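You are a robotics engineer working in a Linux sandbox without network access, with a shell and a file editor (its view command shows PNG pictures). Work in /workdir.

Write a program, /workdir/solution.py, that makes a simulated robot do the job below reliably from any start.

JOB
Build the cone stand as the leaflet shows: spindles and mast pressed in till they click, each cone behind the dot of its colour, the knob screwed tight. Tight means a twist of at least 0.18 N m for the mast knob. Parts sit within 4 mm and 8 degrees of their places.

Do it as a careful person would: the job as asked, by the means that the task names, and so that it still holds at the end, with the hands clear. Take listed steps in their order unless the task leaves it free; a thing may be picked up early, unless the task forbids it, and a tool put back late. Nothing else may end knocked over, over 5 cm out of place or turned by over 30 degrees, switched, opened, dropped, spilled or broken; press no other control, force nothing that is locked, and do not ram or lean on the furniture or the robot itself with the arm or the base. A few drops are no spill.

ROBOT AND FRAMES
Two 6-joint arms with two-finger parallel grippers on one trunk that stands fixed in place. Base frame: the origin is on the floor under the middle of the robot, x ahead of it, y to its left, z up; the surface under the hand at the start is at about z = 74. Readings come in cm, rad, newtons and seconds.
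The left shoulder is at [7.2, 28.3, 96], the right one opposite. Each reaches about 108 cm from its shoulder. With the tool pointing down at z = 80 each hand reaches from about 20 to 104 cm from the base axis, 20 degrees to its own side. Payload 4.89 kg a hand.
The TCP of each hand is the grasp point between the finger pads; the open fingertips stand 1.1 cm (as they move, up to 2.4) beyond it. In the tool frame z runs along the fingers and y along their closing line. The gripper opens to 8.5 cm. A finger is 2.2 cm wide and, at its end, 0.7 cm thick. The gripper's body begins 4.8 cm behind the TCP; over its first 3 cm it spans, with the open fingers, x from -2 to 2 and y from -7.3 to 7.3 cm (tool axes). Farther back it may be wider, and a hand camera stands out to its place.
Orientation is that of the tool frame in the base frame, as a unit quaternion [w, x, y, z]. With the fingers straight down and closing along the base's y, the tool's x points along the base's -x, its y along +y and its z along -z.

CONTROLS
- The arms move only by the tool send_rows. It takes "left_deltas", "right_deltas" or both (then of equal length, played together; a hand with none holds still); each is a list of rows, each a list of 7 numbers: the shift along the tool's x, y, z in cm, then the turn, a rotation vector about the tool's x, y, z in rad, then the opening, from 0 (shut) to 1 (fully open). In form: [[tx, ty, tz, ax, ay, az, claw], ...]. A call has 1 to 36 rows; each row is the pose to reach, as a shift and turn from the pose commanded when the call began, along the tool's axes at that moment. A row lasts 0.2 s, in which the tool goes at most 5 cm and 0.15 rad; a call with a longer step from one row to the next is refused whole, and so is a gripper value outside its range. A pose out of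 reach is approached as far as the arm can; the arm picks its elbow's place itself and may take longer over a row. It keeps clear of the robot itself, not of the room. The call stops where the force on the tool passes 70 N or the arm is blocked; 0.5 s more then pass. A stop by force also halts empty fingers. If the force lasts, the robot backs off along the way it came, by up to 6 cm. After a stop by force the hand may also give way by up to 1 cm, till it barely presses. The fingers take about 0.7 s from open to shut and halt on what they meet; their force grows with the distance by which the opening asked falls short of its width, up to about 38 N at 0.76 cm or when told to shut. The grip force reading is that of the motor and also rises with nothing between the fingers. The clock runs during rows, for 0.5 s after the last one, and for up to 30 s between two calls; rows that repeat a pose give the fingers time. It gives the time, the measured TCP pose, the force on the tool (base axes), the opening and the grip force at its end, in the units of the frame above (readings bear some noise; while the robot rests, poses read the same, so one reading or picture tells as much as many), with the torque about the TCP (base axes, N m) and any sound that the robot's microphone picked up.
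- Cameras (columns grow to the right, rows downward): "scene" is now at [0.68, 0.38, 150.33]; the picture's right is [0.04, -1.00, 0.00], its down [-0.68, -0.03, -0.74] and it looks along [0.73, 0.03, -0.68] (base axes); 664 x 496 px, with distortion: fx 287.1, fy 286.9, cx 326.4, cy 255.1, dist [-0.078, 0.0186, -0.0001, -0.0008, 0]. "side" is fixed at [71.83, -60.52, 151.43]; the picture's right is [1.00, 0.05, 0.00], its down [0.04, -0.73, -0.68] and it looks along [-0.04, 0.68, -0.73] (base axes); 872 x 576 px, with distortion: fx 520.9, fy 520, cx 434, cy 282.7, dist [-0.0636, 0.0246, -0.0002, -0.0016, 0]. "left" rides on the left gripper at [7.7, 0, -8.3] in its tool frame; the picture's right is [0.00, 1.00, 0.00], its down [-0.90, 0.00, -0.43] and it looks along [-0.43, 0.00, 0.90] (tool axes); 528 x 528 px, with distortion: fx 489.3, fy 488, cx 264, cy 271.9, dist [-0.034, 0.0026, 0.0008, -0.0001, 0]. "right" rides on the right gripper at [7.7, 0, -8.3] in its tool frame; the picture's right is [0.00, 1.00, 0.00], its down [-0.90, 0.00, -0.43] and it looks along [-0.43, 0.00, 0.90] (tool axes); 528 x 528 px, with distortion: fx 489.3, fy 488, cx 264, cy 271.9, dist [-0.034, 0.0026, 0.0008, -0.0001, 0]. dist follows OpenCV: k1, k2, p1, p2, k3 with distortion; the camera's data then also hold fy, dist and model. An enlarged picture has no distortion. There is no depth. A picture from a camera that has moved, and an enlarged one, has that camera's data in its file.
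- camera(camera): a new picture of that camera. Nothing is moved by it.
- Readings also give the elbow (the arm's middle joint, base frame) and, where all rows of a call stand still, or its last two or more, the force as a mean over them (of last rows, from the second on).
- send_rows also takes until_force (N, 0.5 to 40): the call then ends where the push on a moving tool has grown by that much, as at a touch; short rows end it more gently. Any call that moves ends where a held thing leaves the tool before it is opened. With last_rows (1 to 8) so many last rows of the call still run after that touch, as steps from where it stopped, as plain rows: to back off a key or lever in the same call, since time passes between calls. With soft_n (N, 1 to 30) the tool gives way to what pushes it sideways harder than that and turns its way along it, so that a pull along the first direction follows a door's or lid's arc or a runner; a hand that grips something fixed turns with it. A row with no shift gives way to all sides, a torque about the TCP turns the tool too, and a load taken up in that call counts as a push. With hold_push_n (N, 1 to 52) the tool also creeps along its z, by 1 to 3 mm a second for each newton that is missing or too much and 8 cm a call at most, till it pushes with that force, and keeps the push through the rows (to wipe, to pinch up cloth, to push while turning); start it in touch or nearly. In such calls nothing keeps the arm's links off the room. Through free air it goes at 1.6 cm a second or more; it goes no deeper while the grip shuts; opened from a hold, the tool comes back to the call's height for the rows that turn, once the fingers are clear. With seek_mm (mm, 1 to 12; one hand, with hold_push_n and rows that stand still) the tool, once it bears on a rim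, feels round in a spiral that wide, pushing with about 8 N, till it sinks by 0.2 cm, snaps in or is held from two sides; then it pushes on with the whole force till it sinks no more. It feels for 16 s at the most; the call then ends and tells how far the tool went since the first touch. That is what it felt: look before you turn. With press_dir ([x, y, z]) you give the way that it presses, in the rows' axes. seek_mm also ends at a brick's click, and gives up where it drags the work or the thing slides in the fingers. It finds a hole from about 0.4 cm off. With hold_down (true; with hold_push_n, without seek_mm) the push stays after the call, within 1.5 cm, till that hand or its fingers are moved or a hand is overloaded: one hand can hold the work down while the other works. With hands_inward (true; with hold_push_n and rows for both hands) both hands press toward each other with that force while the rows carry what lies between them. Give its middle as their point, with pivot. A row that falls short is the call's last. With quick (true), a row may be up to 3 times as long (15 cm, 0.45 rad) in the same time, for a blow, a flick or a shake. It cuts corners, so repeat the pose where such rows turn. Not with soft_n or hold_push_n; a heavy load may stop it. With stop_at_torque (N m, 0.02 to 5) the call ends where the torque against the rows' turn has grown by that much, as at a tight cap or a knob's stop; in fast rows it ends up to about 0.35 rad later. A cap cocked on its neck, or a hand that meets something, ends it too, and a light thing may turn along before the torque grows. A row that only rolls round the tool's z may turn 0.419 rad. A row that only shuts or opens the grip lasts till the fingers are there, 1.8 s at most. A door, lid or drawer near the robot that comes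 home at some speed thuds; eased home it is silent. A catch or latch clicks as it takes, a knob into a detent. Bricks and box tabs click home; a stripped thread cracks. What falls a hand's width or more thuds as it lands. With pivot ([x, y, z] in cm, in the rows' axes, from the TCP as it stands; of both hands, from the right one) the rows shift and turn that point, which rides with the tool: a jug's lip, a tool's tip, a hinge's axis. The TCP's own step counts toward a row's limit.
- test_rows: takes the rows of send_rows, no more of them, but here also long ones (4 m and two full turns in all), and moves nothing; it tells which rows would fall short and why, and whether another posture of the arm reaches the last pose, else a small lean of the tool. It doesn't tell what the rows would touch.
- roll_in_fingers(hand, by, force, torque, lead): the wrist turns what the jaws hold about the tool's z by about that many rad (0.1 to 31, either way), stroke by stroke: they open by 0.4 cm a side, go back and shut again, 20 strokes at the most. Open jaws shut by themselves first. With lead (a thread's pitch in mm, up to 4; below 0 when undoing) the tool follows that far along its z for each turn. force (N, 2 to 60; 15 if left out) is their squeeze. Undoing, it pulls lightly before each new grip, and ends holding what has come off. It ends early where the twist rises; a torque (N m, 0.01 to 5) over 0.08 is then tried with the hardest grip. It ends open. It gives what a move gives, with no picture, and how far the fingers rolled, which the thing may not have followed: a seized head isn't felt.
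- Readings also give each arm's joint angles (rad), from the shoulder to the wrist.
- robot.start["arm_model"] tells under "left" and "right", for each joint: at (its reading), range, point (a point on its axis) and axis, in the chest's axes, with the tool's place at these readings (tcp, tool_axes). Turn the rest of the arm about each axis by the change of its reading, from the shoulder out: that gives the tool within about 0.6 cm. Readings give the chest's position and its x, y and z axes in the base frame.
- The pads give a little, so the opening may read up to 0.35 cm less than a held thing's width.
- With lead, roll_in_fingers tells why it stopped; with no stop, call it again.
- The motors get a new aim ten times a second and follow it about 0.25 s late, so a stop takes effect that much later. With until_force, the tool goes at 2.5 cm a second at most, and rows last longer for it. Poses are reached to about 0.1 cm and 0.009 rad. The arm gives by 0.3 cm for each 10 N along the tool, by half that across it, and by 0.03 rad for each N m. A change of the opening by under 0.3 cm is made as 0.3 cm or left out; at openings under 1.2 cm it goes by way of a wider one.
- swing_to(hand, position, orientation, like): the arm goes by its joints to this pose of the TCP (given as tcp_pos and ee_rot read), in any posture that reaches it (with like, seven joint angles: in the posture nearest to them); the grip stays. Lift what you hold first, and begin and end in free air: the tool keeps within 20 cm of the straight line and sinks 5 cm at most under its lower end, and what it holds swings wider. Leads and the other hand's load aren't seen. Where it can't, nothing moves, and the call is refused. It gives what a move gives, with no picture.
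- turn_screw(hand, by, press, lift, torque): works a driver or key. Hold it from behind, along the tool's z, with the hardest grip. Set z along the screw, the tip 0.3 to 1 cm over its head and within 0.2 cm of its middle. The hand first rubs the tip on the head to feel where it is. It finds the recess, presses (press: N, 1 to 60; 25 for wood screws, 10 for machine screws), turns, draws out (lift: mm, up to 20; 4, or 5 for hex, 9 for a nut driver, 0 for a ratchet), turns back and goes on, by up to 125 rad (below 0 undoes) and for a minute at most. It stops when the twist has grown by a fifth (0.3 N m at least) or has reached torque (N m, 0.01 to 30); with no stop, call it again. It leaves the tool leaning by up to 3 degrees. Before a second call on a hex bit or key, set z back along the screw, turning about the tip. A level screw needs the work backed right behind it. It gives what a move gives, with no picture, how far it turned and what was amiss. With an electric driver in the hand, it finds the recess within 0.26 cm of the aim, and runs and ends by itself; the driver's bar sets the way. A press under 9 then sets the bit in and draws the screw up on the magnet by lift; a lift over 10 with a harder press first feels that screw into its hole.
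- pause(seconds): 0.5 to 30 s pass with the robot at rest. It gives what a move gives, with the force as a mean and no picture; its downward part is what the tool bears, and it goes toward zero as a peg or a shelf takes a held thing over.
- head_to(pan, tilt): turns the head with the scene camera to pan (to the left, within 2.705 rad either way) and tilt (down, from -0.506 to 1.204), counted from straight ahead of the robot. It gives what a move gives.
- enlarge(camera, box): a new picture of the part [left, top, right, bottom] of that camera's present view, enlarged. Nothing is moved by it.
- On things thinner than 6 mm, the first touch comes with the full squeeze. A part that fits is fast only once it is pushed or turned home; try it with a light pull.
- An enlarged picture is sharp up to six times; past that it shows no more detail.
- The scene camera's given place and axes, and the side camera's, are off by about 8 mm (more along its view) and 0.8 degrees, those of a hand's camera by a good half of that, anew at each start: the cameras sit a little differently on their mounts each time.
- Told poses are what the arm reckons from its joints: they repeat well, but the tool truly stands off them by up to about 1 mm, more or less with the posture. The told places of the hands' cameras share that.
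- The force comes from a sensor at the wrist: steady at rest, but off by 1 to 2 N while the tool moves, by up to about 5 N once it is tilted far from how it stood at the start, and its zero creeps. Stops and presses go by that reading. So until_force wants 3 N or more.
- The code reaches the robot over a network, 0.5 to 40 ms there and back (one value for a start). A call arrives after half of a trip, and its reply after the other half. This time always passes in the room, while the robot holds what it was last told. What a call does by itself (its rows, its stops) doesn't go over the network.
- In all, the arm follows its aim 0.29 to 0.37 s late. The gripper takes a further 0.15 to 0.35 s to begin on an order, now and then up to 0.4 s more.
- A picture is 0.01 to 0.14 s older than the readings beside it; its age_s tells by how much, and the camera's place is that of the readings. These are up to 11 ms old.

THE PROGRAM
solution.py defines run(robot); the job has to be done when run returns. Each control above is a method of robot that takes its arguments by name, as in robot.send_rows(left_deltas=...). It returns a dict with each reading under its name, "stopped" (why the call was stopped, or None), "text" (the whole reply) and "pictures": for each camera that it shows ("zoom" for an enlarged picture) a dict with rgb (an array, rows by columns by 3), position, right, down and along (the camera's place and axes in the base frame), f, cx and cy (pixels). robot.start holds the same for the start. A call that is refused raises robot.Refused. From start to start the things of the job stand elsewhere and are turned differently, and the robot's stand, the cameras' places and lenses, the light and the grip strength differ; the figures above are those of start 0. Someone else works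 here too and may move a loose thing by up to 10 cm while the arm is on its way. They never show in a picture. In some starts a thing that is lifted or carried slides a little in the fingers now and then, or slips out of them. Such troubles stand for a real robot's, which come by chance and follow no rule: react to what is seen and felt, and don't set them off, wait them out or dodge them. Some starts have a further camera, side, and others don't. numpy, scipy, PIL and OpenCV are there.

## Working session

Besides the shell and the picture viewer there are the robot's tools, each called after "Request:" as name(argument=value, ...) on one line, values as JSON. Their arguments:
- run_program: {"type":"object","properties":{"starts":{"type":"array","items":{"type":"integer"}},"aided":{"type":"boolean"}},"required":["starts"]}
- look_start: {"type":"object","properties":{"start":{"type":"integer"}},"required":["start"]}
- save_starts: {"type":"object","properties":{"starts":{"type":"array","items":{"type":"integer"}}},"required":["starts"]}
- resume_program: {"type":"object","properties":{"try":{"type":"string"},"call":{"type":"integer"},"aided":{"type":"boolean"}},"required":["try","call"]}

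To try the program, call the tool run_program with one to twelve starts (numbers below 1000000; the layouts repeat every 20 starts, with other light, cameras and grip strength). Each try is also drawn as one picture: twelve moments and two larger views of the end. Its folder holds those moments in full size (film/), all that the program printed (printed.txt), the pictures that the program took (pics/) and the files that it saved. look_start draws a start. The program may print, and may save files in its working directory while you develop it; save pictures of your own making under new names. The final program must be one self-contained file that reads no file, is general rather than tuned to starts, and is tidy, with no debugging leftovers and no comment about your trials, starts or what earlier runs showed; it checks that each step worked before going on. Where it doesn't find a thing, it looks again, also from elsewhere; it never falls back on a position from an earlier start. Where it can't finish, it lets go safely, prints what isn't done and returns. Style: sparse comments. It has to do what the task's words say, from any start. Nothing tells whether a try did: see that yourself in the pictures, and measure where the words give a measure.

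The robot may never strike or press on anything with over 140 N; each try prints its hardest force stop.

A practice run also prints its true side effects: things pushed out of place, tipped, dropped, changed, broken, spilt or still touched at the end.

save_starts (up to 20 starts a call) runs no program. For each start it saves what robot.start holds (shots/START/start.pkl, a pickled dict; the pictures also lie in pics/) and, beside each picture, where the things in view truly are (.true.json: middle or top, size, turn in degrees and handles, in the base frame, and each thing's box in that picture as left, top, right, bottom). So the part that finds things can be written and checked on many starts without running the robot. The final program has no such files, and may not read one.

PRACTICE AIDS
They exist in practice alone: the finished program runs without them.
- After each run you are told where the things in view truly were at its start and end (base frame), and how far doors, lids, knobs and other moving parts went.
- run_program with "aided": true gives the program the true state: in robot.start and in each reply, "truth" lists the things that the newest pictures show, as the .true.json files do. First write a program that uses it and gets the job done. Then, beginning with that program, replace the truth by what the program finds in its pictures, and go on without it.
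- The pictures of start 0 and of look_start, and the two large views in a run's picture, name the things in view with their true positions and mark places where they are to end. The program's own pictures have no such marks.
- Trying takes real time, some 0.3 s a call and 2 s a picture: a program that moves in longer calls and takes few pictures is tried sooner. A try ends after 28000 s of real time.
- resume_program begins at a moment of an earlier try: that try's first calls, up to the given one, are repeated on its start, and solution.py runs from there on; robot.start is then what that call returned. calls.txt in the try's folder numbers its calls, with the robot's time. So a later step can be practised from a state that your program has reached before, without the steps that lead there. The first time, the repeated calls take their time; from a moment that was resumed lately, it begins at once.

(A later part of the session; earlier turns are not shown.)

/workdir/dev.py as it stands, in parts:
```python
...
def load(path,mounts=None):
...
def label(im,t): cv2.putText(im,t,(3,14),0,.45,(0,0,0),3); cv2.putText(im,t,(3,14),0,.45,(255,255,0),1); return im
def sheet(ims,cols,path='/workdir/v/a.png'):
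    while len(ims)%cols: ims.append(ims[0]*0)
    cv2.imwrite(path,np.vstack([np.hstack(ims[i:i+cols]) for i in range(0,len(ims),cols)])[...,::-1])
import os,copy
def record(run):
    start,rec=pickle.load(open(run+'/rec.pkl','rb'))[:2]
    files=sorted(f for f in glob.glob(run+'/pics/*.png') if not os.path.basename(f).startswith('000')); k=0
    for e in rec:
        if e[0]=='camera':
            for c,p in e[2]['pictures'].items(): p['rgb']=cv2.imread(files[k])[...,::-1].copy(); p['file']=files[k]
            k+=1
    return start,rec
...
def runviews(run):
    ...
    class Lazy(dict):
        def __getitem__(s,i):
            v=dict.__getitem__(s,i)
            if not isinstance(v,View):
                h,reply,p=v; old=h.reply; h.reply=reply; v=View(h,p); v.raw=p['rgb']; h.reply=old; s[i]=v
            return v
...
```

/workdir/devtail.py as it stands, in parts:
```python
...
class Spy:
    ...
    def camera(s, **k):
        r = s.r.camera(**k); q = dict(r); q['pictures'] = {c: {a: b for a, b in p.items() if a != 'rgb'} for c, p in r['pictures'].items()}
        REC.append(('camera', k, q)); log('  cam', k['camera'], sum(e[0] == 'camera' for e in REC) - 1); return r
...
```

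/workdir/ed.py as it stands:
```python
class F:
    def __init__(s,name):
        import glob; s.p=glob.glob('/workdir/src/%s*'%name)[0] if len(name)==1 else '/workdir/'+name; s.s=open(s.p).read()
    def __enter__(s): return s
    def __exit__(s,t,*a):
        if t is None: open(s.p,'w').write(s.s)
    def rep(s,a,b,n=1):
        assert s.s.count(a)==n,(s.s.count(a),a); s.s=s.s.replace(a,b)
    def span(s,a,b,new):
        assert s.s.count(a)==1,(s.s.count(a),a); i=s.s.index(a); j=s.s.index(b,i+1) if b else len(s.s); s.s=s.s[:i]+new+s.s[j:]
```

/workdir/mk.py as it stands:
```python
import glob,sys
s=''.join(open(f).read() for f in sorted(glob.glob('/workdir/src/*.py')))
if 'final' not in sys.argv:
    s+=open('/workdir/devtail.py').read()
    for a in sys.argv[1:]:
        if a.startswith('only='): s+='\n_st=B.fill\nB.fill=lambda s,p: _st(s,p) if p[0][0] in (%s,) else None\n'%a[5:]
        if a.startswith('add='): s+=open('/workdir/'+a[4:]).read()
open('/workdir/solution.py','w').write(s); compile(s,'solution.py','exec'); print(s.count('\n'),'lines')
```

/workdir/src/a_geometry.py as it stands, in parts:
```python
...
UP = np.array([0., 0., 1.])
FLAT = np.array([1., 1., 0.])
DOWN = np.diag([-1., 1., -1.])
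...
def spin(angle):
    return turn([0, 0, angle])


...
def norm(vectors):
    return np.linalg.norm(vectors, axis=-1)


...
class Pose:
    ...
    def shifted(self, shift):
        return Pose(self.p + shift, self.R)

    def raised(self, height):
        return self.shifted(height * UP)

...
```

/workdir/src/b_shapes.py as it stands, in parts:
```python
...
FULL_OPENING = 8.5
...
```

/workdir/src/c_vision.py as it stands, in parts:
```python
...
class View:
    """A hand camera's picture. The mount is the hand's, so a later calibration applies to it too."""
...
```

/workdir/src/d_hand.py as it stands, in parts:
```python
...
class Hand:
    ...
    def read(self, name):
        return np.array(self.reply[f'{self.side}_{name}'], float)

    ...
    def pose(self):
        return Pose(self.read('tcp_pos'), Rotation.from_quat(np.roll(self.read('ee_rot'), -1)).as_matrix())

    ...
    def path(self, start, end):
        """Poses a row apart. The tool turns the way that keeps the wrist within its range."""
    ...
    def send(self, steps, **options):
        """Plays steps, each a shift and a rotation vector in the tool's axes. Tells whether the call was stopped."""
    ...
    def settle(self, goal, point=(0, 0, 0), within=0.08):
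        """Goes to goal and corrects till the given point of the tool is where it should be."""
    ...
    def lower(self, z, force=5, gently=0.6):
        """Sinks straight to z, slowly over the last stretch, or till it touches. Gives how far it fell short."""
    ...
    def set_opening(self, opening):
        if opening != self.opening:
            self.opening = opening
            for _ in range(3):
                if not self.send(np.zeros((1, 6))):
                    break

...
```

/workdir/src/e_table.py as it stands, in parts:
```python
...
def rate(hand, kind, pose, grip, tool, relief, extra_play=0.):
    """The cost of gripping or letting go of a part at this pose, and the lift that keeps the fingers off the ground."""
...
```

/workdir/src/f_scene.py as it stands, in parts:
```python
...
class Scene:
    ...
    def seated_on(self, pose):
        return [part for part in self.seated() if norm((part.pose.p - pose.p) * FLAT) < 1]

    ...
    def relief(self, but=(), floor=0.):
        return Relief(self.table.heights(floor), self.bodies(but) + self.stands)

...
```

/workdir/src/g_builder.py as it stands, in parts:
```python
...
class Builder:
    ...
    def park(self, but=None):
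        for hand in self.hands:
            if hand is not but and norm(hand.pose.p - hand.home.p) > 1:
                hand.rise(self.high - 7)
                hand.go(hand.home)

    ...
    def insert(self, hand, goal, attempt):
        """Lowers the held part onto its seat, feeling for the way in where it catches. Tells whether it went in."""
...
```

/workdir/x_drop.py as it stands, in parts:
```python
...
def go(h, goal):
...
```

```bash
cd /workdir; cat > t_left.py <<'E'
import pickle,sys,glob,numpy as np
for run in sys.argv[1:]:
    start,rec=pickle.load(open(f'runs/{run}/rec.pkl','rb'))[:2]
    mv=[(i+1,e) for i,e in enumerate(rec) if e[0]=='send_rows']
    for k,(n,e) in enumerate(mv):
        if 'left the tool' in (e[2]['stopped'] or ''):
            side='left' if 'left_deltas' in e[1] else 'right'
            print(run,n,'t%.0f'%e[2]['t'],'cmd%.2f'%(e[1][side+'_deltas'][-1][6]*8.5),'uf' if 'until_force' in e[1] else '',e[2]['stopped'][11:17],'of',len(e[1][side+'_deltas']),[(m[2][side+'_gripper_width'],m[2][side+'_grasp_force']) for _,m in mv[k-2:k+2]],[l for l in e[2]['text'].split('\n') if l.startswith('heard')])
E
python3 t_left.py 014_start16 014_start7 015_start0 015_start7 017_start11 017_start16 018_start11 018_start16 020_start6 020_start10
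```

```text
014_start16 164 t307 cmd5.25 uf row 8  of 8 [(5.28, 1.0), (5.28, 1.6), (5.28, 1.5), (7.08, 0.1)] []
014_start16 177 t329 cmd5.25  row 1  of 1 [(7.08, 0.0), (7.08, 0.0), (6.15, 1.5), (7.63, 0.1)] []
014_start7 126 t234 cmd5.25 uf row 9  of 9 [(5.32, 1.3), (5.29, 1.2), (5.29, 0.7), (5.29, 0.7)] []
014_start7 157 t280 cmd5.25 uf row 9  of 9 [(5.24, 1.1), (5.29, 0.7), (5.21, 0.0), (5.24, 0.9)] []
017_start11 113 t217 cmd5.25 uf row 5  of 8 [(5.17, 1.3), (5.17, 1.3), (5.17, 1.0), (7.12, 0.0)] []
017_start11 243 t457 cmd0.00  row 8  of 14 [(4.67, 31.8), (4.67, 31.8), (1.45, 2.0), (0.0, 25.8)] []
018_start11 105 t212 cmd5.25  row 1  of 1 [(7.12, 0.0), (7.12, 0.1), (5.32, 2.1), (5.29, 1.3)] []
018_start11 142 t274 cmd5.25  row 1  of 1 [(7.12, 0.1), (7.12, 0.0), (5.32, 1.7), (5.29, 0.9)] []
018_start16 107 t204 cmd5.25  row 3  of 5 [(7.08, 0.0), (5.25, 11.3), (5.31, 0.0), (6.79, 0.0)] []
018_start16 145 t268 cmd5.25 uf row 6  of 8 [(5.31, 0.8), (5.31, 0.4), (5.31, 0.3), (5.31, 1.4)] []
018_start16 164 t297 cmd5.25 uf row 9  of 11 [(5.25, 1.4), (5.25, 1.5), (5.19, 0.9), (5.19, 0.7)] []
020_start6 129 t248 cmd5.17  row 1  of 1 [(7.12, 0.1), (7.12, 0.0), (5.92, 2.0), (5.25, 1.3)] []
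020_start6 149 t280 cmd5.17  row 3  of 5 [(7.12, 0.0), (4.81, 14.7), (5.21, 0.0), (6.68, 0.1)] []
020_start6 165 t304 cmd5.17  row 5  of 5 [(7.08, 0.1), (5.31, 2.9), (6.19, 0.1), (7.77, 0.1)] []
020_start10 217 t481 cmd5.17  row 1  of 1 [(7.13, 0.0), (7.13, 0.0), (5.21, 2.1), (5.21, 1.6)] []
020_start10 265 t558 cmd5.17  row 1  of 1 [(7.13, 0.0), (7.13, 0.1), (5.25, 1.5), (5.21, 1.4)] []
020_start10 305 t634 cmd5.17  row 3  of 5 [(7.13, 0.0), (5.25, 2.2), (5.15, 0.1), (6.63, 0.1)] []
020_start10 321 t658 cmd5.17  row 1  of 1 [(7.13, 0.0), (7.13, 0.1), (5.21, 0.1), (5.21, 0.3)] []
020_start10 450 t875 cmd0.00  row 6  of 6 [(6.53, 0.0), (4.75, 43.0), (3.63, 0.6), (0.0, 33.9)] []
```

```bash
cd /workdir; cat > x_pad.py <<'E'

def _run(robot):
    b = Builder(robot); h = b.hands[0]
    pads = sorted([t for t in robot.start['truth'] if t['name'] == 'felt pad'], key=lambda t: t['centre'][0])
    homes = [np.array(t['centre']) for t in pads]
    def true(p):
        T = [t for t in robot.camera(camera='left')['truth'] if t['name'] == 'felt pad']
        return min(T, key=lambda t: norm((t['centre'] - p) * FLAT))
    def st(): return '%.2f/%.1f%s' % (h.width, h.read('grasp_force'), 'L' * ('left the' in (h.reply['stopped'] or '')))
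    def ramp(to, n, still):
        rows = [[0, 0, 0, 0, 0, 0, float(o / 8.5)] for o in [*np.linspace(h.opening, to, n + 1)[1:]] + [to] * still]
        h.reply = robot.send_rows(left_deltas=rows); h.opening = to
    b.park(but=h); k = 0; p = homes[0]
    for n in range(15):
        variant = n % 3; depth = (0.45, 0.45, 0.8)[variant]; h.opening = 7.1
        tool = Pose(p + (2.01 - depth) * UP, spin(-0.3 * (n % 2)) @ DOWN)
        h.go(tool.raised(9 if n == 0 else 3)); h.settle(tool.raised(1.5)); h.lower(tool.p[2])
        if variant == 0: h.opening = 5.0; h.send(np.zeros((1, 6)))
        else: ramp(5.0, 7, 2)
        out = ['v%d' % variant, st()]
        for _ in range(2): h.send(np.zeros((2, 6))); out.append(st())
        try:
            h.go(tool.raised(9)); out.append(st()); h.go(tool.raised(9).shifted([-6, -6, 0])); h.go(tool.raised(3))
        except Trouble as e: out += ['LEFT']
        t = true(p); sag = h.pose.p[2] - t['centre'][2] - (2.01 - depth); print(*out, st(), 'sag %.2f tilt %d' % (sag, t['tilt']))
        if sag < 1.5:
            h.settle(h.pose.shifted((homes[k] - t['centre']) * FLAT)); h.lower(tool.p[2] + max(sag, 0) + 0.05)
        h.set_opening(7.1); h.go(tool.raised(4)); t = true(p); p = np.array(t['centre'])
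        if t['tilt'] > 3 or abs(p[2] - homes[k][2]) > .15:
            k += 1; print('next pad')
            if k > 2: break
            p = homes[k]
E
python3 mk.py add=x_pad.py
```

```text
1677 lines
```

Request:
run_program(starts=[6,10], aided=true)

```text
start 6: the program ran to its end; ended at 318 s after 221 calls; force stops 0; side effects: none; picture: runs/021_start6/film.png
truly, at the start (base frame, cm): cone stand base middle [77.9, -3.8, 76.8], turned -89.0 degrees; felt pad middle [71.5, 15.2, 76.8], turned -91.0 degrees; cone holder middle [89.1, 6.7, 75.5], turned 123.0 degrees; felt pad middle [80.0, 15.1, 76.8], turned -91.0 degrees; cone holder middle [80.1, 23.1, 77.2], turned -91.0 degrees; felt pad middle [88.5, 15.0, 76.8], turned -91.0 degrees; cone holder middle [60.7, 18.0, 75.5], turned 26.0 degrees; embroidery cone middle [77.2, -23.6, 79.0], turned -87.0 degrees; embroidery cone middle [86.0, -23.2, 79.0], turned -87.0 degrees; embroidery cone middle [68.4, -24.0, 79.0], turned -87.0 degrees; thread guide middle [77.9, -39.3, 75.9], turned 3.0 degrees; spindle middle [71.6, 29.0, 78.6], turned -91.0 degrees; spindle middle [80.1, 28.9, 78.6], turned -91.0 degrees; spindle middle [88.6, 28.8, 78.6], turned -91.0 degrees; square mast middle [87.5, -30.5, 83.8], turned -87.0 degrees; mast knob middle [68.6, -33.3, 75.6], turned -87.0 degrees
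truly, at the end (base frame, cm): cone stand base middle [77.9, -3.8, 76.8], turned -89.0 degrees; felt pad middle [71.5, 15.2, 76.8], turned -93.0 degrees; cone holder middle [89.1, 6.7, 75.5], turned 123.0 degrees; felt pad middle [80.0, 15.1, 76.8], turned -91.0 degrees; cone holder middle [80.1, 23.1, 77.2], turned -91.0 degrees; felt pad middle [88.5, 15.0, 76.8], turned -91.0 degrees; cone holder middle [60.7, 18.0, 75.5], turned 26.0 degrees; embroidery cone middle [77.2, -23.6, 79.0], turned -87.0 degrees; embroidery cone middle [86.0, -23.2, 79.0], turned -87.0 degrees; embroidery cone middle [68.4, -24.0, 79.0], turned -87.0 degrees; thread guide middle [77.9, -39.3, 75.9], turned 3.0 degrees; spindle middle [71.6, 29.0, 78.6], turned -91.0 degrees; spindle middle [80.1, 28.9, 78.6], turned -91.0 degrees; spindle middle [88.6, 28.8, 78.6], turned -91.0 degrees; square mast middle [87.5, -30.5, 83.8], turned -87.0 degrees; mast knob middle [68.6, -33.3, 75.6], turned -87.0 degrees
v0 5.08/2.2 5.08/1.8 5.08/1.9 5.08/2.0 5.08/1.3 sag 0.02 tilt 0
v1 5.08/2.2 5.08/1.2 5.08/1.9 5.08/1.0 5.12/2.8 sag 0.48 tilt 0
v2 5.00/2.4 5.00/2.5 5.00/2.4 5.00/2.3 5.00/1.7 sag 0.07 tilt 0
v0 5.04/2.2 5.04/1.9 5.04/1.9 5.04/2.1 5.04/2.2 sag 0.23 tilt 0
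v1 5.00/2.2 5.00/1.8 5.00/2.7 5.00/2.5 5.00/2.2 sag 0.03 tilt 0
v2 4.96/2.5 4.96/1.2 4.96/1.9 4.96/1.4 4.96/1.5 sag 0.04 tilt 1
v0 5.00/0.7 5.12/1.5L 5.08/2.2 5.08/1.8 5.08/2.1 sag -0.04 tilt 1
v1 5.04/1.5 5.04/1.6 5.04/1.5 5.04/1.3 5.04/1.4 sag 0.04 tilt 0
v2 5.00/2.5 5.00/2.2 5.00/2.5 5.00/2.8 5.00/2.4 sag 0.09 tilt 0
v0 5.04/1.5 5.08/2.1 5.08/1.3 5.08/1.6 5.08/2.1 sag 0.22 tilt 1
v1 5.00/2.1 5.00/2.7 5.00/2.3 5.00/2.5 5.00/2.0 sag 0.00 tilt 0
v2 5.00/1.2 5.00/2.2 5.00/1.8 5.00/1.2 5.00/1.1 sag -0.02 tilt 0
v0 5.04/1.8 5.08/2.2 5.08/2.0 5.04/2.3 5.04/2.2 sag 0.10 tilt 0
v1 5.00/2.3 5.00/2.1 4.96/2.0 4.96/2.3 5.00/2.6 sag 0.04 tilt 1
v2 5.00/2.2 5.00/2.2 5.00/3.1 4.96/2.1 4.96/2.0 sag 0.04 tilt 0

start 10: the program ran to its end; ended at 315 s after 224 calls; force stops 0; side effects: none; picture: runs/021_start10/film.png
truly, at the start (base frame, cm): cone stand base middle [64.0, 0.2, 76.8], turned -109.0 degrees; felt pad middle [55.5, 21.5, 76.8], turned -90.0 degrees; cone holder middle [50.1, 40.7, 75.5], turned 82.0 degrees; felt pad middle [64.0, 21.5, 76.8], turned -90.0 degrees; cone holder middle [64.0, 29.5, 77.2], turned -90.0 degrees; felt pad middle [72.5, 21.5, 76.8], turned -90.0 degrees; cone holder middle [76.6, 43.1, 75.5], turned 84.0 degrees; embroidery cone middle [62.1, -18.4, 79.0], turned -90.0 degrees; embroidery cone middle [70.9, -18.4, 79.0], turned -90.0 degrees; embroidery cone middle [53.3, -18.3, 79.0], turned -90.0 degrees; thread guide middle [62.1, -34.1, 75.9], turned 0.0 degrees; spindle middle [55.5, 35.3, 78.6], turned -90.0 degrees; spindle middle [64.0, 35.3, 78.6], turned -90.0 degrees; spindle middle [72.5, 35.3, 78.6], turned -90.0 degrees; square mast middle [72.1, -25.7, 83.8], turned -90.0 degrees; mast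 knob middle [53.1, -27.6, 75.6], turned -90.0 degrees
truly, at the end (base frame, cm): cone stand base middle [64.0, 0.2, 76.8], turned -109.0 degrees; felt pad middle [55.5, 21.5, 76.8], turned -99.0 degrees; cone holder middle [50.1, 40.7, 75.5], turned 82.0 degrees; felt pad middle [64.0, 21.5, 76.8], turned -90.0 degrees; cone holder middle [64.0, 29.5, 77.2], turned -90.0 degrees; felt pad middle [72.5, 21.5, 76.8], turned -90.0 degrees; cone holder middle [76.6, 43.1, 75.5], turned 84.0 degrees; embroidery cone middle [62.1, -18.4, 79.0], turned -90.0 degrees; embroidery cone middle [70.9, -18.4, 79.0], turned -90.0 degrees; embroidery cone middle [53.3, -18.3, 79.0], turned -90.0 degrees; thread guide middle [62.1, -34.1, 75.9], turned 0.0 degrees; spindle middle [55.5, 35.3, 78.6], turned -90.0 degrees; spindle middle [64.0, 35.3, 78.6], turned -90.0 degrees; spindle middle [72.5, 35.3, 78.6], turned -90.0 degrees; square mast middle [72.1, -25.7, 83.8], turned -90.0 degrees; mast knob middle [53.1, -27.6, 75.6], turned -90.0 degrees
v0 5.28/0.1L 5.08/3.4 5.05/2.5 5.05/1.8 5.05/1.9 sag 0.07 tilt 1
v1 5.02/1.5 5.02/2.5 4.95/1.7 4.95/1.3 4.95/1.9 sag -0.02 tilt 1
v2 5.05/2.8 5.05/2.5 5.05/2.2 5.05/2.2 5.05/1.6 sag 0.06 tilt 0
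v0 5.08/1.4 5.08/1.2 5.08/1.9 5.08/1.2 5.08/1.0 sag 0.02 tilt 1
v1 5.02/2.7 5.02/2.8 5.02/3.1 5.02/3.2 4.95/3.2 sag 0.02 tilt 1
v2 5.02/1.2 5.02/1.3 5.02/1.7 5.02/1.5 5.02/1.7 sag 0.00 tilt 0
v0 5.08/2.0 5.08/2.0 5.08/1.6 5.08/2.1 5.08/1.7 sag -0.05 tilt 1
v1 5.02/1.6 5.05/1.6 5.02/1.9 5.02/1.7 5.02/1.2 sag -0.02 tilt 1
v2 5.05/2.4 5.05/1.7 5.05/1.5 5.05/1.9 5.05/1.9 sag 0.03 tilt 0
v0 5.08/2.3 5.08/1.6 5.08/2.2 5.08/2.1 5.08/1.4 sag -0.01 tilt 0
v1 5.05/1.7 5.05/2.1 5.05/1.8 5.05/1.9 5.05/1.5 sag 0.08 tilt 1
v2 5.02/1.9 5.02/2.3 5.02/2.0 5.02/2.2 5.02/1.6 sag 0.08 tilt 0
v0 5.05/2.1 5.05/1.5 5.05/2.2 5.05/2.0 5.05/1.6 sag -0.04 tilt 1
v1 5.05/2.7 5.05/2.7 5.05/2.5 5.05/2.5 5.05/1.5 sag -0.07 tilt 1
v2 5.02/2.0 5.02/2.3 5.02/1.8 5.02/1.9 5.02/1.6 sag 0.05 tilt 1
```

```bash
cd /workdir; cat > /tmp/e1.py <<'E'
import sys; sys.path.insert(0,'/workdir')
from ed import F
with F('b') as f:
    f.rep("depth=0.45, play=0.35, entry=7, pusher=2.2, squeeze=5.17","depth=0.8, play=0.7, entry=7, pusher=2.2, squeeze=5.05")
with F('d') as f:
    f.rep('''    def send(self, steps, **options):''','''    def send(self, steps, openings=None, **options):''')
    f.rep('''        rows = np.c_[np.array(steps, float), np.full(len(steps), self.opening / FULL_OPENING)]
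''','''        openings = np.full(len(steps), self.opening) if openings is None else openings
        rows = np.c_[np.array(steps, float), openings / FULL_OPENING]
''')
    f.rep('''    def look(self):''','''    def squeeze(self, opening):
        """Closes slowly on a soft part, which a quick grip would bounce off."""
        start, self.opening = self.opening, opening
        for openings in np.linspace(start, opening, 8)[[*range(1, 8), 7, 7]], np.full(2, opening):
            self.send(np.zeros((len(openings), 6)), openings)

    def look(self):''')
with F('g') as f:
    f.rep("        hand.set_opening(kind.squeeze)\n","""        if kind.squeeze:
            hand.squeeze(kind.squeeze)
        else:
            hand.set_opening(0.)
""")
    f.rep('''        z = tool.p[2]
        hand.sounds.clear()
''','''        z = tool.p[2]
        lift = rate(hand, kind, goal, hand.grip, tool, self.scene.relief(self.scene.seated_on(goal)), 0.4)[1]
        hand.sounds.clear()
''')
    f.rep('''gently=2) < 0.3:
            hand.lower(z - 0.2)
''','''gently=2) < 0.3:
            hand.lower(z + lift - 0.2)
''')
E
python3 /tmp/e1.py
cat > t_show.py <<'E'
from dev import *
run=sys.argv[1]; start,rec=record('runs/'+run); ims=[]
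size=int(sys.argv[2]); cols=int(sys.argv[3])
for n in map(int,sys.argv[4:]):
    while rec[n-1][0]!='camera': n+=1
    p=list(rec[n-1][2]['pictures'].values())[0]; ims.append(label(cv2.resize(p['rgb'],(size,size),interpolation=cv2.INTER_AREA),str(n)))
sheet(ims,cols)
E
./lg 020_start10 'plan|examine|!!|DROP|DONE|find' 170 | sed -n '12,52p'; ./lg 020_start6 'DROP|hunt' 100 | tail -14; ./lg 020_start10 'DROP' 100
```

```text
 42 96.4 !! examine Trouble the spindle is not where it was
 49 105.5 find ('spindle', ['[72.5 35.29 74.48] ax[ 0. 0 1.] yaw0 ERR[-0.01 -0.01 -0.02] tilt0 yaw-90.0', '[55.52 35.29 74.45] ax[ 0. 0 1.] yaw0 ERR[ 0.01 -0.01 -0.05] ti
 49 105.5 plan spindle left z6.7 tilt0.00 w1.2/2.9 [63.96 35.31 82.69] ax[0 0 -1.] yaw-135
 51 111.1 examine spindle [64.06 35.26 74.47] ax[0. 0. 1.] yaw45 m[0.43 0.44] w[0.33 0.33] tint0.77 ERR[ 0.05 -0.05 -0.03] tilt0 yaw-90.0
 53 113.7 examine spindle [64.08 35.3 74.38] ax[ 0. 0 1.] yaw45 m[0.52 0.54] w[0.44 0.47] tint0.75 ERR[ 0.08 -0.01 -0.12] tilt0 yaw-90.0
 68 138.2 finish ==== DONE spindle
 68 138.2 plan spindle left z6.7 tilt0.00 w1.2/2.9 [55.52 35.29 82.56] ax[0 0. -1.] yaw-165
 70 141.3 examine spindle [55.53 35.24 74.51] ax[ 0. 0 1.] yaw15 m[0.66 0.68] w[0.53 0.59] tint0.45 ERR[ 0.02 -0.07 0.01] tilt0 yaw-90.0
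 72 143.9 examine spindle [55.57 35.25 74.41] ax[ 0. 0 1.] yaw15 m[0.68 0.68] w[0.52 0.62] tint0.45 ERR[ 0.06 -0.06 -0.09] tilt0 yaw-90.0
 79 156.3 DROP spindle [60.04 13.22 85.57] ax[0.01 0.01 1. ] yaw-6
 79 156.3 !! advance Trouble forced drop
 80 156.3 !! check_hold Trouble the spindle is no longer held
 86 164.2 find ('spindle', ['[72.5 35.29 74.48] ax[ 0. 0 1.] yaw0 ERR[-0.01 -0.01 -0.02] tilt0 yaw-90.0', 'None'])
 86 164.2 find ('spindle', ['[72.5 35.29 74.48] ax[ 0. 0 1.] yaw0 ERR[-0.01 -0.01 -0.02] tilt0 yaw-90.0', '[57.36 -2.49 75.56] ax[-0.32 -0.22 0.92] yaw-145 ERR[ -9.05 -11
 86 164.2 find ('felt pad', ['[72.47 21.46 76.56] ax[0. 0. 1.] yaw-0 ERR[-0.03 -0.04 0.06] tilt0 yaw-90.0', '[59.66 19.45 77.15] ax[-0.5 -0.13 0.85] yaw-2 ERR[-0.09 -0.09
 86 164.2 plan spindle right z6.7 tilt0.15 w1.2/2.9 [54.93 -4.18 83.1 ] ax[ 0.2 0.14 -0.97] yaw-145
 89 180.2 !! examine Trouble the spindle is not where it was
 96 190.4 find ('spindle', ['[72.5 35.29 74.48] ax[ 0. 0 1.] yaw0 ERR[-0.01 -0.01 -0.02] tilt0 yaw-90.0', 'None'])
 96 190.4 find ('spindle', ['[72.5 35.29 74.48] ax[ 0. 0 1.] yaw0 ERR[-0.01 -0.01 -0.02] tilt0 yaw-90.0', 'None'])
100 220.3 find ('spindle', ['[72.5 35.29 74.48] ax[ 0. 0 1.] yaw0 ERR[-0.01 -0.01 -0.02] tilt0 yaw-90.0', 'None'])
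104 228.9 find ('spindle', ['[72.5 35.29 74.48] ax[ 0. 0 1.] yaw0 ERR[-0.01 -0.01 -0.02] tilt0 yaw-90.0', 'None'])
108 238.3 find ('spindle', ['[72.5 35.29 74.48] ax[ 0. 0 1.] yaw0 ERR[-0.01 -0.01 -0.02] tilt0 yaw-90.0', '[68.09 -4.76 75.82] ax[-0.31 -0.95 0 ] yaw71 ERR[ 1.72 -16.46 -
108 238.3 plan spindle right z4.1 tilt1.57 w8.2/8.5 [66.18 -8.45 76.75] ax[-0.25 0.08 -0.97] yaw162
110 245.6 examine spindle [68.02 -4.61 75.81] ax[-0.32 -0.95 0 ] yaw161 m[0.37 0.57] w[0.27 0.29] tint1.00 ERR[ 1.61 -16.3 -2.68] tilt0 yaw-154.0
113 251.1 !! examine Trouble the spindle is not where it was
119 259.5 find ('spindle', ['[72.5 35.29 74.48] ax[ 0. 0 1.] yaw0 ERR[-0.01 -0.01 -0.02] tilt0 yaw-90.0', 'None'])
119 259.5 find ('spindle', ['[72.5 35.29 74.48] ax[ 0. 0 1.] yaw0 ERR[-0.01 -0.01 -0.02] tilt0 yaw-90.0', '[64.84 7.65 75.3 ] ax[0 0 1.] yaw0 ERR[-0.26 -0.15 0.9 ] tilt0 
119 259.5 plan spindle left z6.7 tilt0.00 w1.2/2.9 [64.84 7.65 83.42] ax[ 0. 0. -1.] yaw165
122 283.5 examine spindle [64.84 7.79 75.02] ax[0 0. 1.] yaw-15 m[0.61 0.61] w[0.49 0.55] tint0.82 ERR[-0.26 -0.01 0.62] tilt0 yaw-154.0
124 286.3 !! examine Trouble the spindle is not where it was
131 295.5 find ('spindle', ['[72.5 35.29 74.48] ax[ 0. 0 1.] yaw0 ERR[-0.01 -0.01 -0.02] tilt0 yaw-90.0', 'None'])
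131 295.5 find ('spindle', ['[72.5 35.29 74.48] ax[ 0. 0 1.] yaw0 ERR[-0.01 -0.01 -0.02] tilt0 yaw-90.0', '[56.8 -8.78 78.36] ax[ 0.89 -0.28 0.36] yaw-17 ERR[ -4.65 -17.7
131 295.5 plan spindle right z6.7 tilt0.79 w1.2/2.9 [ 63.31 -10.8 82.08] ax[-0.38 0.12 -0.92] yaw163
134 330.7 examine spindle [57.49 -9.12 78.34] ax[ 0.89 -0.29 0.36] yaw-18 m[0.37 0.46] w[0.3 0.4] tint1.00 ERR[ -3.97 -18.09 1.33] tilt0 yaw-154.0
137 334.6 !! examine Trouble the spindle is not where it was
144 344.1 find ('spindle', ['[72.5 35.29 74.48] ax[ 0. 0 1.] yaw0 ERR[-0.01 -0.01 -0.02] tilt0 yaw-90.0', 'None'])
144 344.1 find ('spindle', ['[72.5 35.29 74.48] ax[ 0. 0 1.] yaw0 ERR[-0.01 -0.01 -0.02] tilt0 yaw-90.0', '[64.89 7.41 74.88] ax[0 0 1.] yaw0 ERR[-0.22 -0.39 0.48] tilt0 
144 344.1 plan spindle right z6.7 tilt0.00 w1.2/2.9 [64.89 7.41 82.99] ax[ 0. 0. -1.] yaw-150
146 361.6 examine spindle [65. 7.6 74.78] ax[0 0 1.] yaw30 m[0.72 0.73] w[0.55 0.56] tint1.00 ERR[-0.1 -0.21 0.38] tilt0 yaw-154.0
148 364.2 examine spindle [65.09 7.64 74.57] ax[ 0. 0 1.] yaw30 m[0.69 0.7 ] w[0.56 0.59] tint1.00 ERR[-0.01 -0.16 0.17] tilt0 yaw-154.0
163 387.9 finish ==== DONE spindle
518 1109.6 hunt ok
526 1156.4 hunt ok
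536 1210.9 hunt ok
552 1274.7 hunt ok
564 1305.7 DROP thread guide [81.43 -6.41 94.94] ax[0 0 1.] yaw-171
571 1314.0 hunt ok
575 1320.8 hunt ok
579 1328.6 hunt ok
583 1344.2 hunt ok
630 1488.2 hunt ok
678 1721.8 hunt ok
689 1746.2 DROP knob [ 76.88 -14.5 91.95] ax[ 0. 0 1.] yaw106
739 1843.4 hunt ok
787 2017.0 hunt ok
 79 156.3 DROP spindle [60.04 13.22 85.57] ax[0.01 0.01 1. ] yaw-6
222 487.8 DROP felt pad [64.42 15.55 85.77] ax[ 0. 0 1.] yaw-51
343 693.6 DROP cone holder [63.92 29.62 85.57] ax[ 0. 0 1.] yaw0
455 881.1 DROP cone [ 56.83 -12.85 85.6 ] ax[ 0. 0 1.] yaw11
510 994.6 DROP mast [67.78 -1.13 85.52] ax[0. 0. 1.] yaw-19
837 2139.2 DROP thread guide [ 62.95 -27.58 86.98] ax[ 0. 0 1.] yaw-105
999 2664.8 DROP knob [ 58.22 -18.4 89.13] ax[0. 0. 1.] yaw61
```

```bash
cd /workdir; python3 t_show.py 020_start10 440 3 42 84 86 515 517 842; cp v/a.png v/b.png; python3 t_show.py 020_start6 440 3 96 98 440 444 569 571; ./lg 020_start6 'DROP mast' 100
```

```text
430 775.5 DROP mast [82.46 -7.05 85.51] ax[0. 0. 1.] yaw1
```

View /workdir/v/b.png

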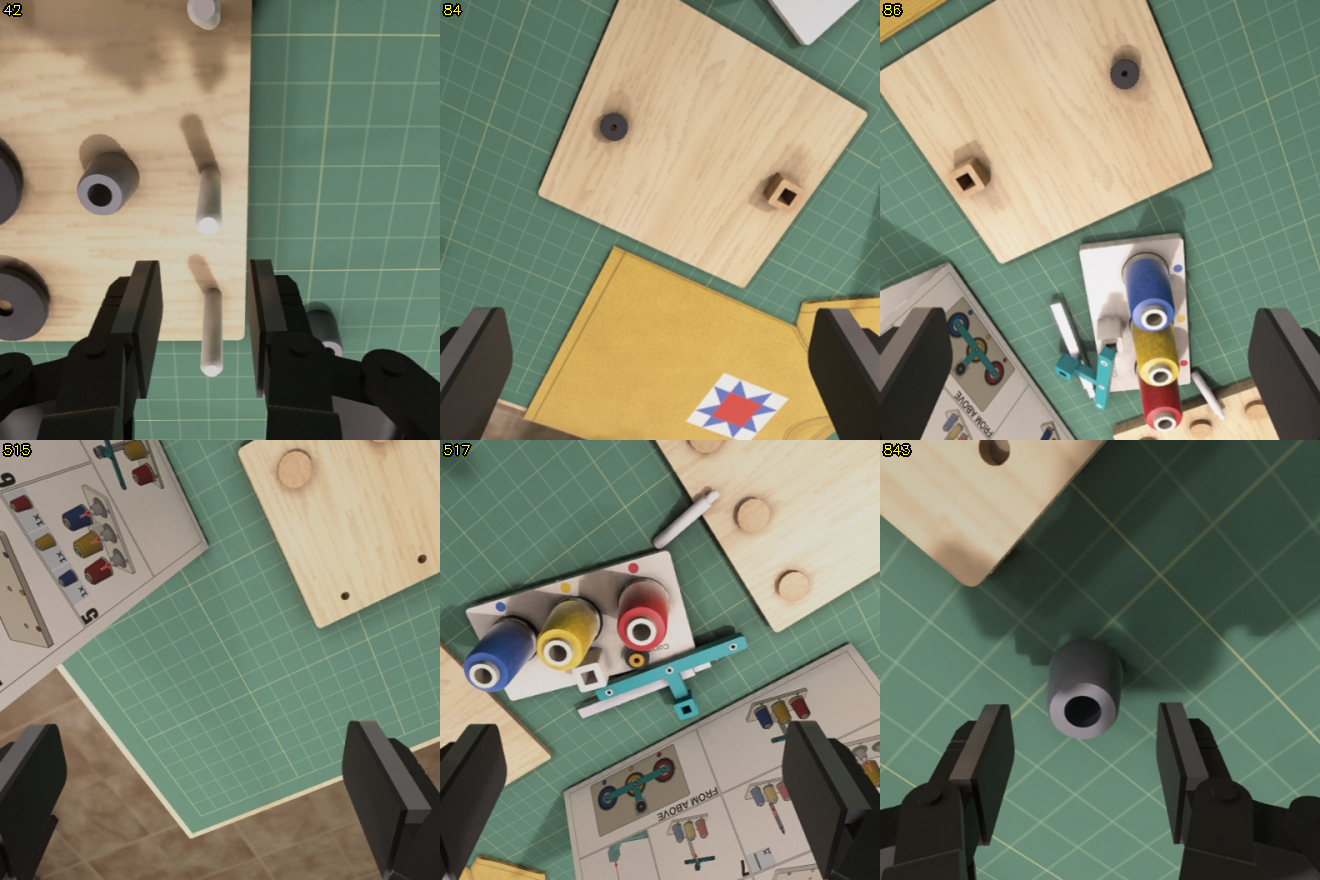

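View /workdir/v/a.png

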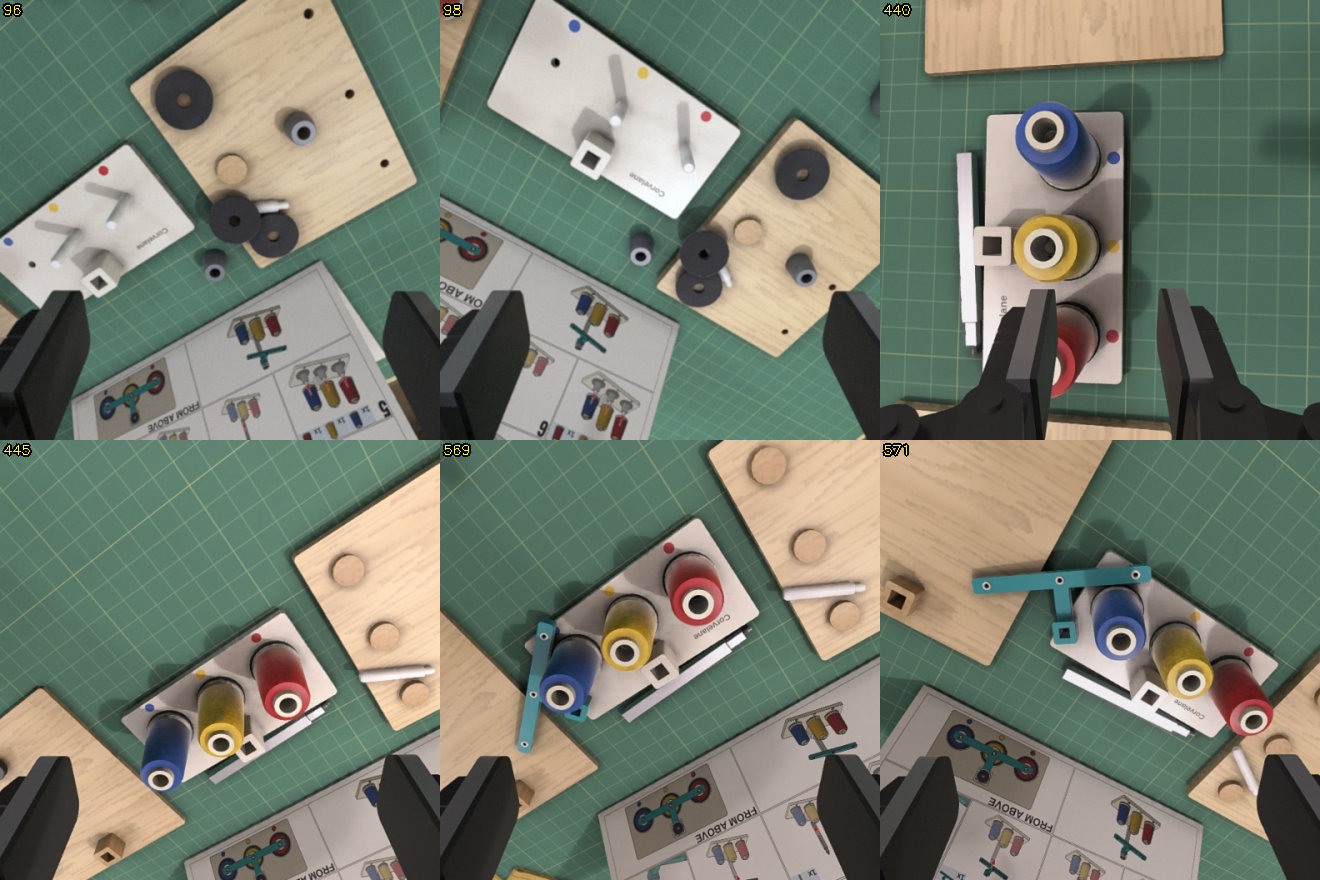

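```bash
cd /workdir; python3 - <<'E'
from ed import F
with F('dev.py') as f:
    f.rep("if not os.path.basename(f).startswith('000')); k=0","if not os.path.basename(f).startswith('000')); files.sort(key=lambda f:int(os.path.basename(f).split('_')[0])); k=0")
    f.rep("for c,p in e[2]['pictures'].items(): p['rgb']=cv2.imread(files[k])[...,::-1].copy(); p['file']=files[k]","for c,p in list(e[2]['pictures'].items()): e[2]['pictures'][c]=Pic(p,file=files[k])")
    f.rep("def record(run):","class Pic(dict):\n    def __missing__(s,k):\n        if k=='rgb': return cv2.imread(s['file'])[...,::-1].copy()\n        raise KeyError(k)\ndef record(run):")
    f.rep("v=View(h,p); v.raw=p['rgb'];","v=View(h,p); v.raw=p['rgb']; v.truth=rec[i-1][2].get('truth');")
E
rm -f runs/020_start10/cal.pkl; python3 t_show.py 020_start10 440 3 42 84 86 515 517 843; ./lg 020_start10 'plan|!!|DROP|DONE|take hold' 150 | sed -n '/ 222 /,/ 510 /p;/^222 /,/^510 /p' | grep -v ways_to | cut -c1-120
```

```text
222 487.8 DROP felt pad [64.42 15.55 85.77] ax[ 0. 0 1.] yaw-51
222 487.8 !! advance Trouble forced drop
223 487.8 !! check_hold Trouble the felt pad is no longer held
231 498.6 plan felt pad left z0.3 tilt0.00 w5.4/7.1 [64.1 18.19 77.89] ax[-0.02 0.31 -0.95] yaw90
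237 511.1 !! take Trouble the fingers met something beside the felt pad
240 515.2 plan felt pad left z0.3 tilt0.00 w5.4/7.1 [64.13 18.26 77.98] ax[-0.02 0.31 -0.95] yaw136
245 523.8 !! take Trouble the fingers met something beside the felt pad
248 527.7 plan felt pad left z0.3 tilt0.00 w5.4/7.1 [64.11 18.2 77.93] ax[-0.02 0.31 -0.95] yaw90
254 537.4 !! take Trouble the fingers met something beside the felt pad
256 540.3 plan felt pad left z0.3 tilt0.00 w5.4/7.1 [64.14 18.25 77.95] ax[-0.02 0.31 -0.95] yaw-136
266 558.7 take hold [-0.05 0. 1.81] ax[ 0. 0. -1.] yaw180 w5.21
276 577.4 finish ==== DONE felt pad
276 577.4 plan felt pad right z0.3 tilt0.00 w5.4/6.3 [44.03 -1.05 76.13] ax[0 0 -1.] yaw-135
285 597.7 take hold [-0.02 0. 2.19] ax[ 0. 0. -1.] yaw180 w4.92
294 613.1 finish ==== DONE felt pad
294 613.1 plan felt pad left z0.3 tilt0.00 w5.4/7.1 [72.47 21.46 78.41] ax[0 0 -1.] yaw180
304 633.6 take hold [0.02 0. 1.96] ax[0 0. -1.] yaw180 w5.25
305 634.5 !! advance Trouble the left hand was stopped: stopped in row 3 (left hand): the held thing left the tool; the 
306 634.5 !! check_hold Trouble the felt pad is no longer held
314 645.4 plan felt pad left z0.3 tilt0.00 w5.4/7.1 [72.44 21.51 78.37] ax[0 0 -1.] yaw135
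322 659.4 take hold [-0.01 0. 1.84] ax[0 0. -1.] yaw180 w5.21
332 675.4 finish ==== DONE felt pad
332 675.4 plan cone holder left z1.5 tilt0.00 w3.0/4.7 [63.97 29.44 78.75] ax[0 0 -1.] yaw180
340 689.4 take hold [-0.06 0 3.02] ax[ 0.01 0. -1. ] yaw180 w2.90
343 693.6 DROP cone holder [63.92 29.62 85.57] ax[ 0. 0 1.] yaw0
343 693.6 !! advance Trouble forced drop
344 693.6 !! check_hold Trouble the cone holder is no longer held
352 704.1 plan cone holder left z1.5 tilt0.00 w3.0/4.7 [63.93 29.54 78.68] ax[0 0. -1.] yaw-135
358 714.6 take hold [ 0.04 0 2.98] ax[0 0. -1.] yaw180 w2.90
367 729.4 finish ==== DONE cone holder
367 729.4 plan cone holder left z1.5 tilt0.00 w3.0/4.7 [49.98 40.58 77.3 ] ax[ 0. 0 -1.] yaw150
375 743.9 take hold [0.04 0. 2.98] ax[ 0.01 0. -1. ] yaw180 w2.71
384 760.3 finish ==== DONE cone holder
384 760.3 plan cone holder left z1.5 tilt0.00 w3.0/4.7 [76.53 43.09 77.09] ax[0 0. -1.] yaw-135
392 775.0 take hold [0.03 0. 3.09] ax[ 0.01 0. -1. ] yaw180 w2.87
401 792.0 finish ==== DONE cone holder
401 792.0 plan red cone right z6.6 tilt0.00 w4.8/6.5 [ 62.09 -18.42 82.55] ax[ 0. 0. -1.] yaw-165
410 811.3 take hold [0 0 7.79] ax[ 0. 0. -1.] yaw180 w4.55
420 827.9 finish ==== DONE red cone
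420 827.9 plan yellow cone right z6.6 tilt0.00 w4.8/6.5 [ 70.94 -18.4 82.56] ax[ 0. 0. -1.] yaw-120
427 839.6 !! take Trouble the yellow cone is not between the fingers
430 843.8 plan yellow cone right z6.6 tilt0.00 w4.8/6.5 [ 70.95 -18.52 82.62] ax[ 0. 0. -1.] yaw135
434 851.0 !! examine Trouble the yellow cone is not where it was
442 861.4 plan yellow cone right z6.6 tilt0.00 w4.8/6.5 [ 64.64 -20. 82.61] ax[ 0. 0. -1.] yaw180
449 873.4 take hold [-0.01 0 7.75] ax[ 0. 0. -1.] yaw180 w4.75
450 874.8 !! advance Trouble the right hand was stopped: stopped in row 6 (right hand): the held thing left the tool; th
455 881.1 DROP cone [ 56.83 -12.85 85.6 ] ax[ 0. 0 1.] yaw11
455 881.1 !! set_down Trouble forced drop
461 889.0 plan yellow cone right z6.6 tilt0.00 w4.8/6.5 [ 64.76 -18.57 82.62] ax[0 0 -1.] yaw135
468 901.9 take hold [ 0.1 0 7.68] ax[-0.01 0. -1. ] yaw180 w4.72
477 918.4 finish ==== DONE yellow cone
477 918.4 plan blue cone right z6.6 tilt0.00 w4.8/6.5 [ 53.32 -18.42 82.49] ax[0 0 -1.] yaw-165
484 930.2 take hold [0.01 0. 7.71] ax[ 0. 0. -1.] yaw180 w4.55
497 973.3 finish ==== DONE blue cone
497 973.3 plan mast right z13.7 tilt0.00 w1.4/3.1 [ 72.01 -25.77 90.1 ] ax[0 0. -1.] yaw-179
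506 987.7 take hold [-0.08 0. 15.13] ax[ 0. 0. -1.] yaw180 w1.39
510 994.6 DROP mast [67.78 -1.13 85.52] ax[0. 0. 1.] yaw-19
```

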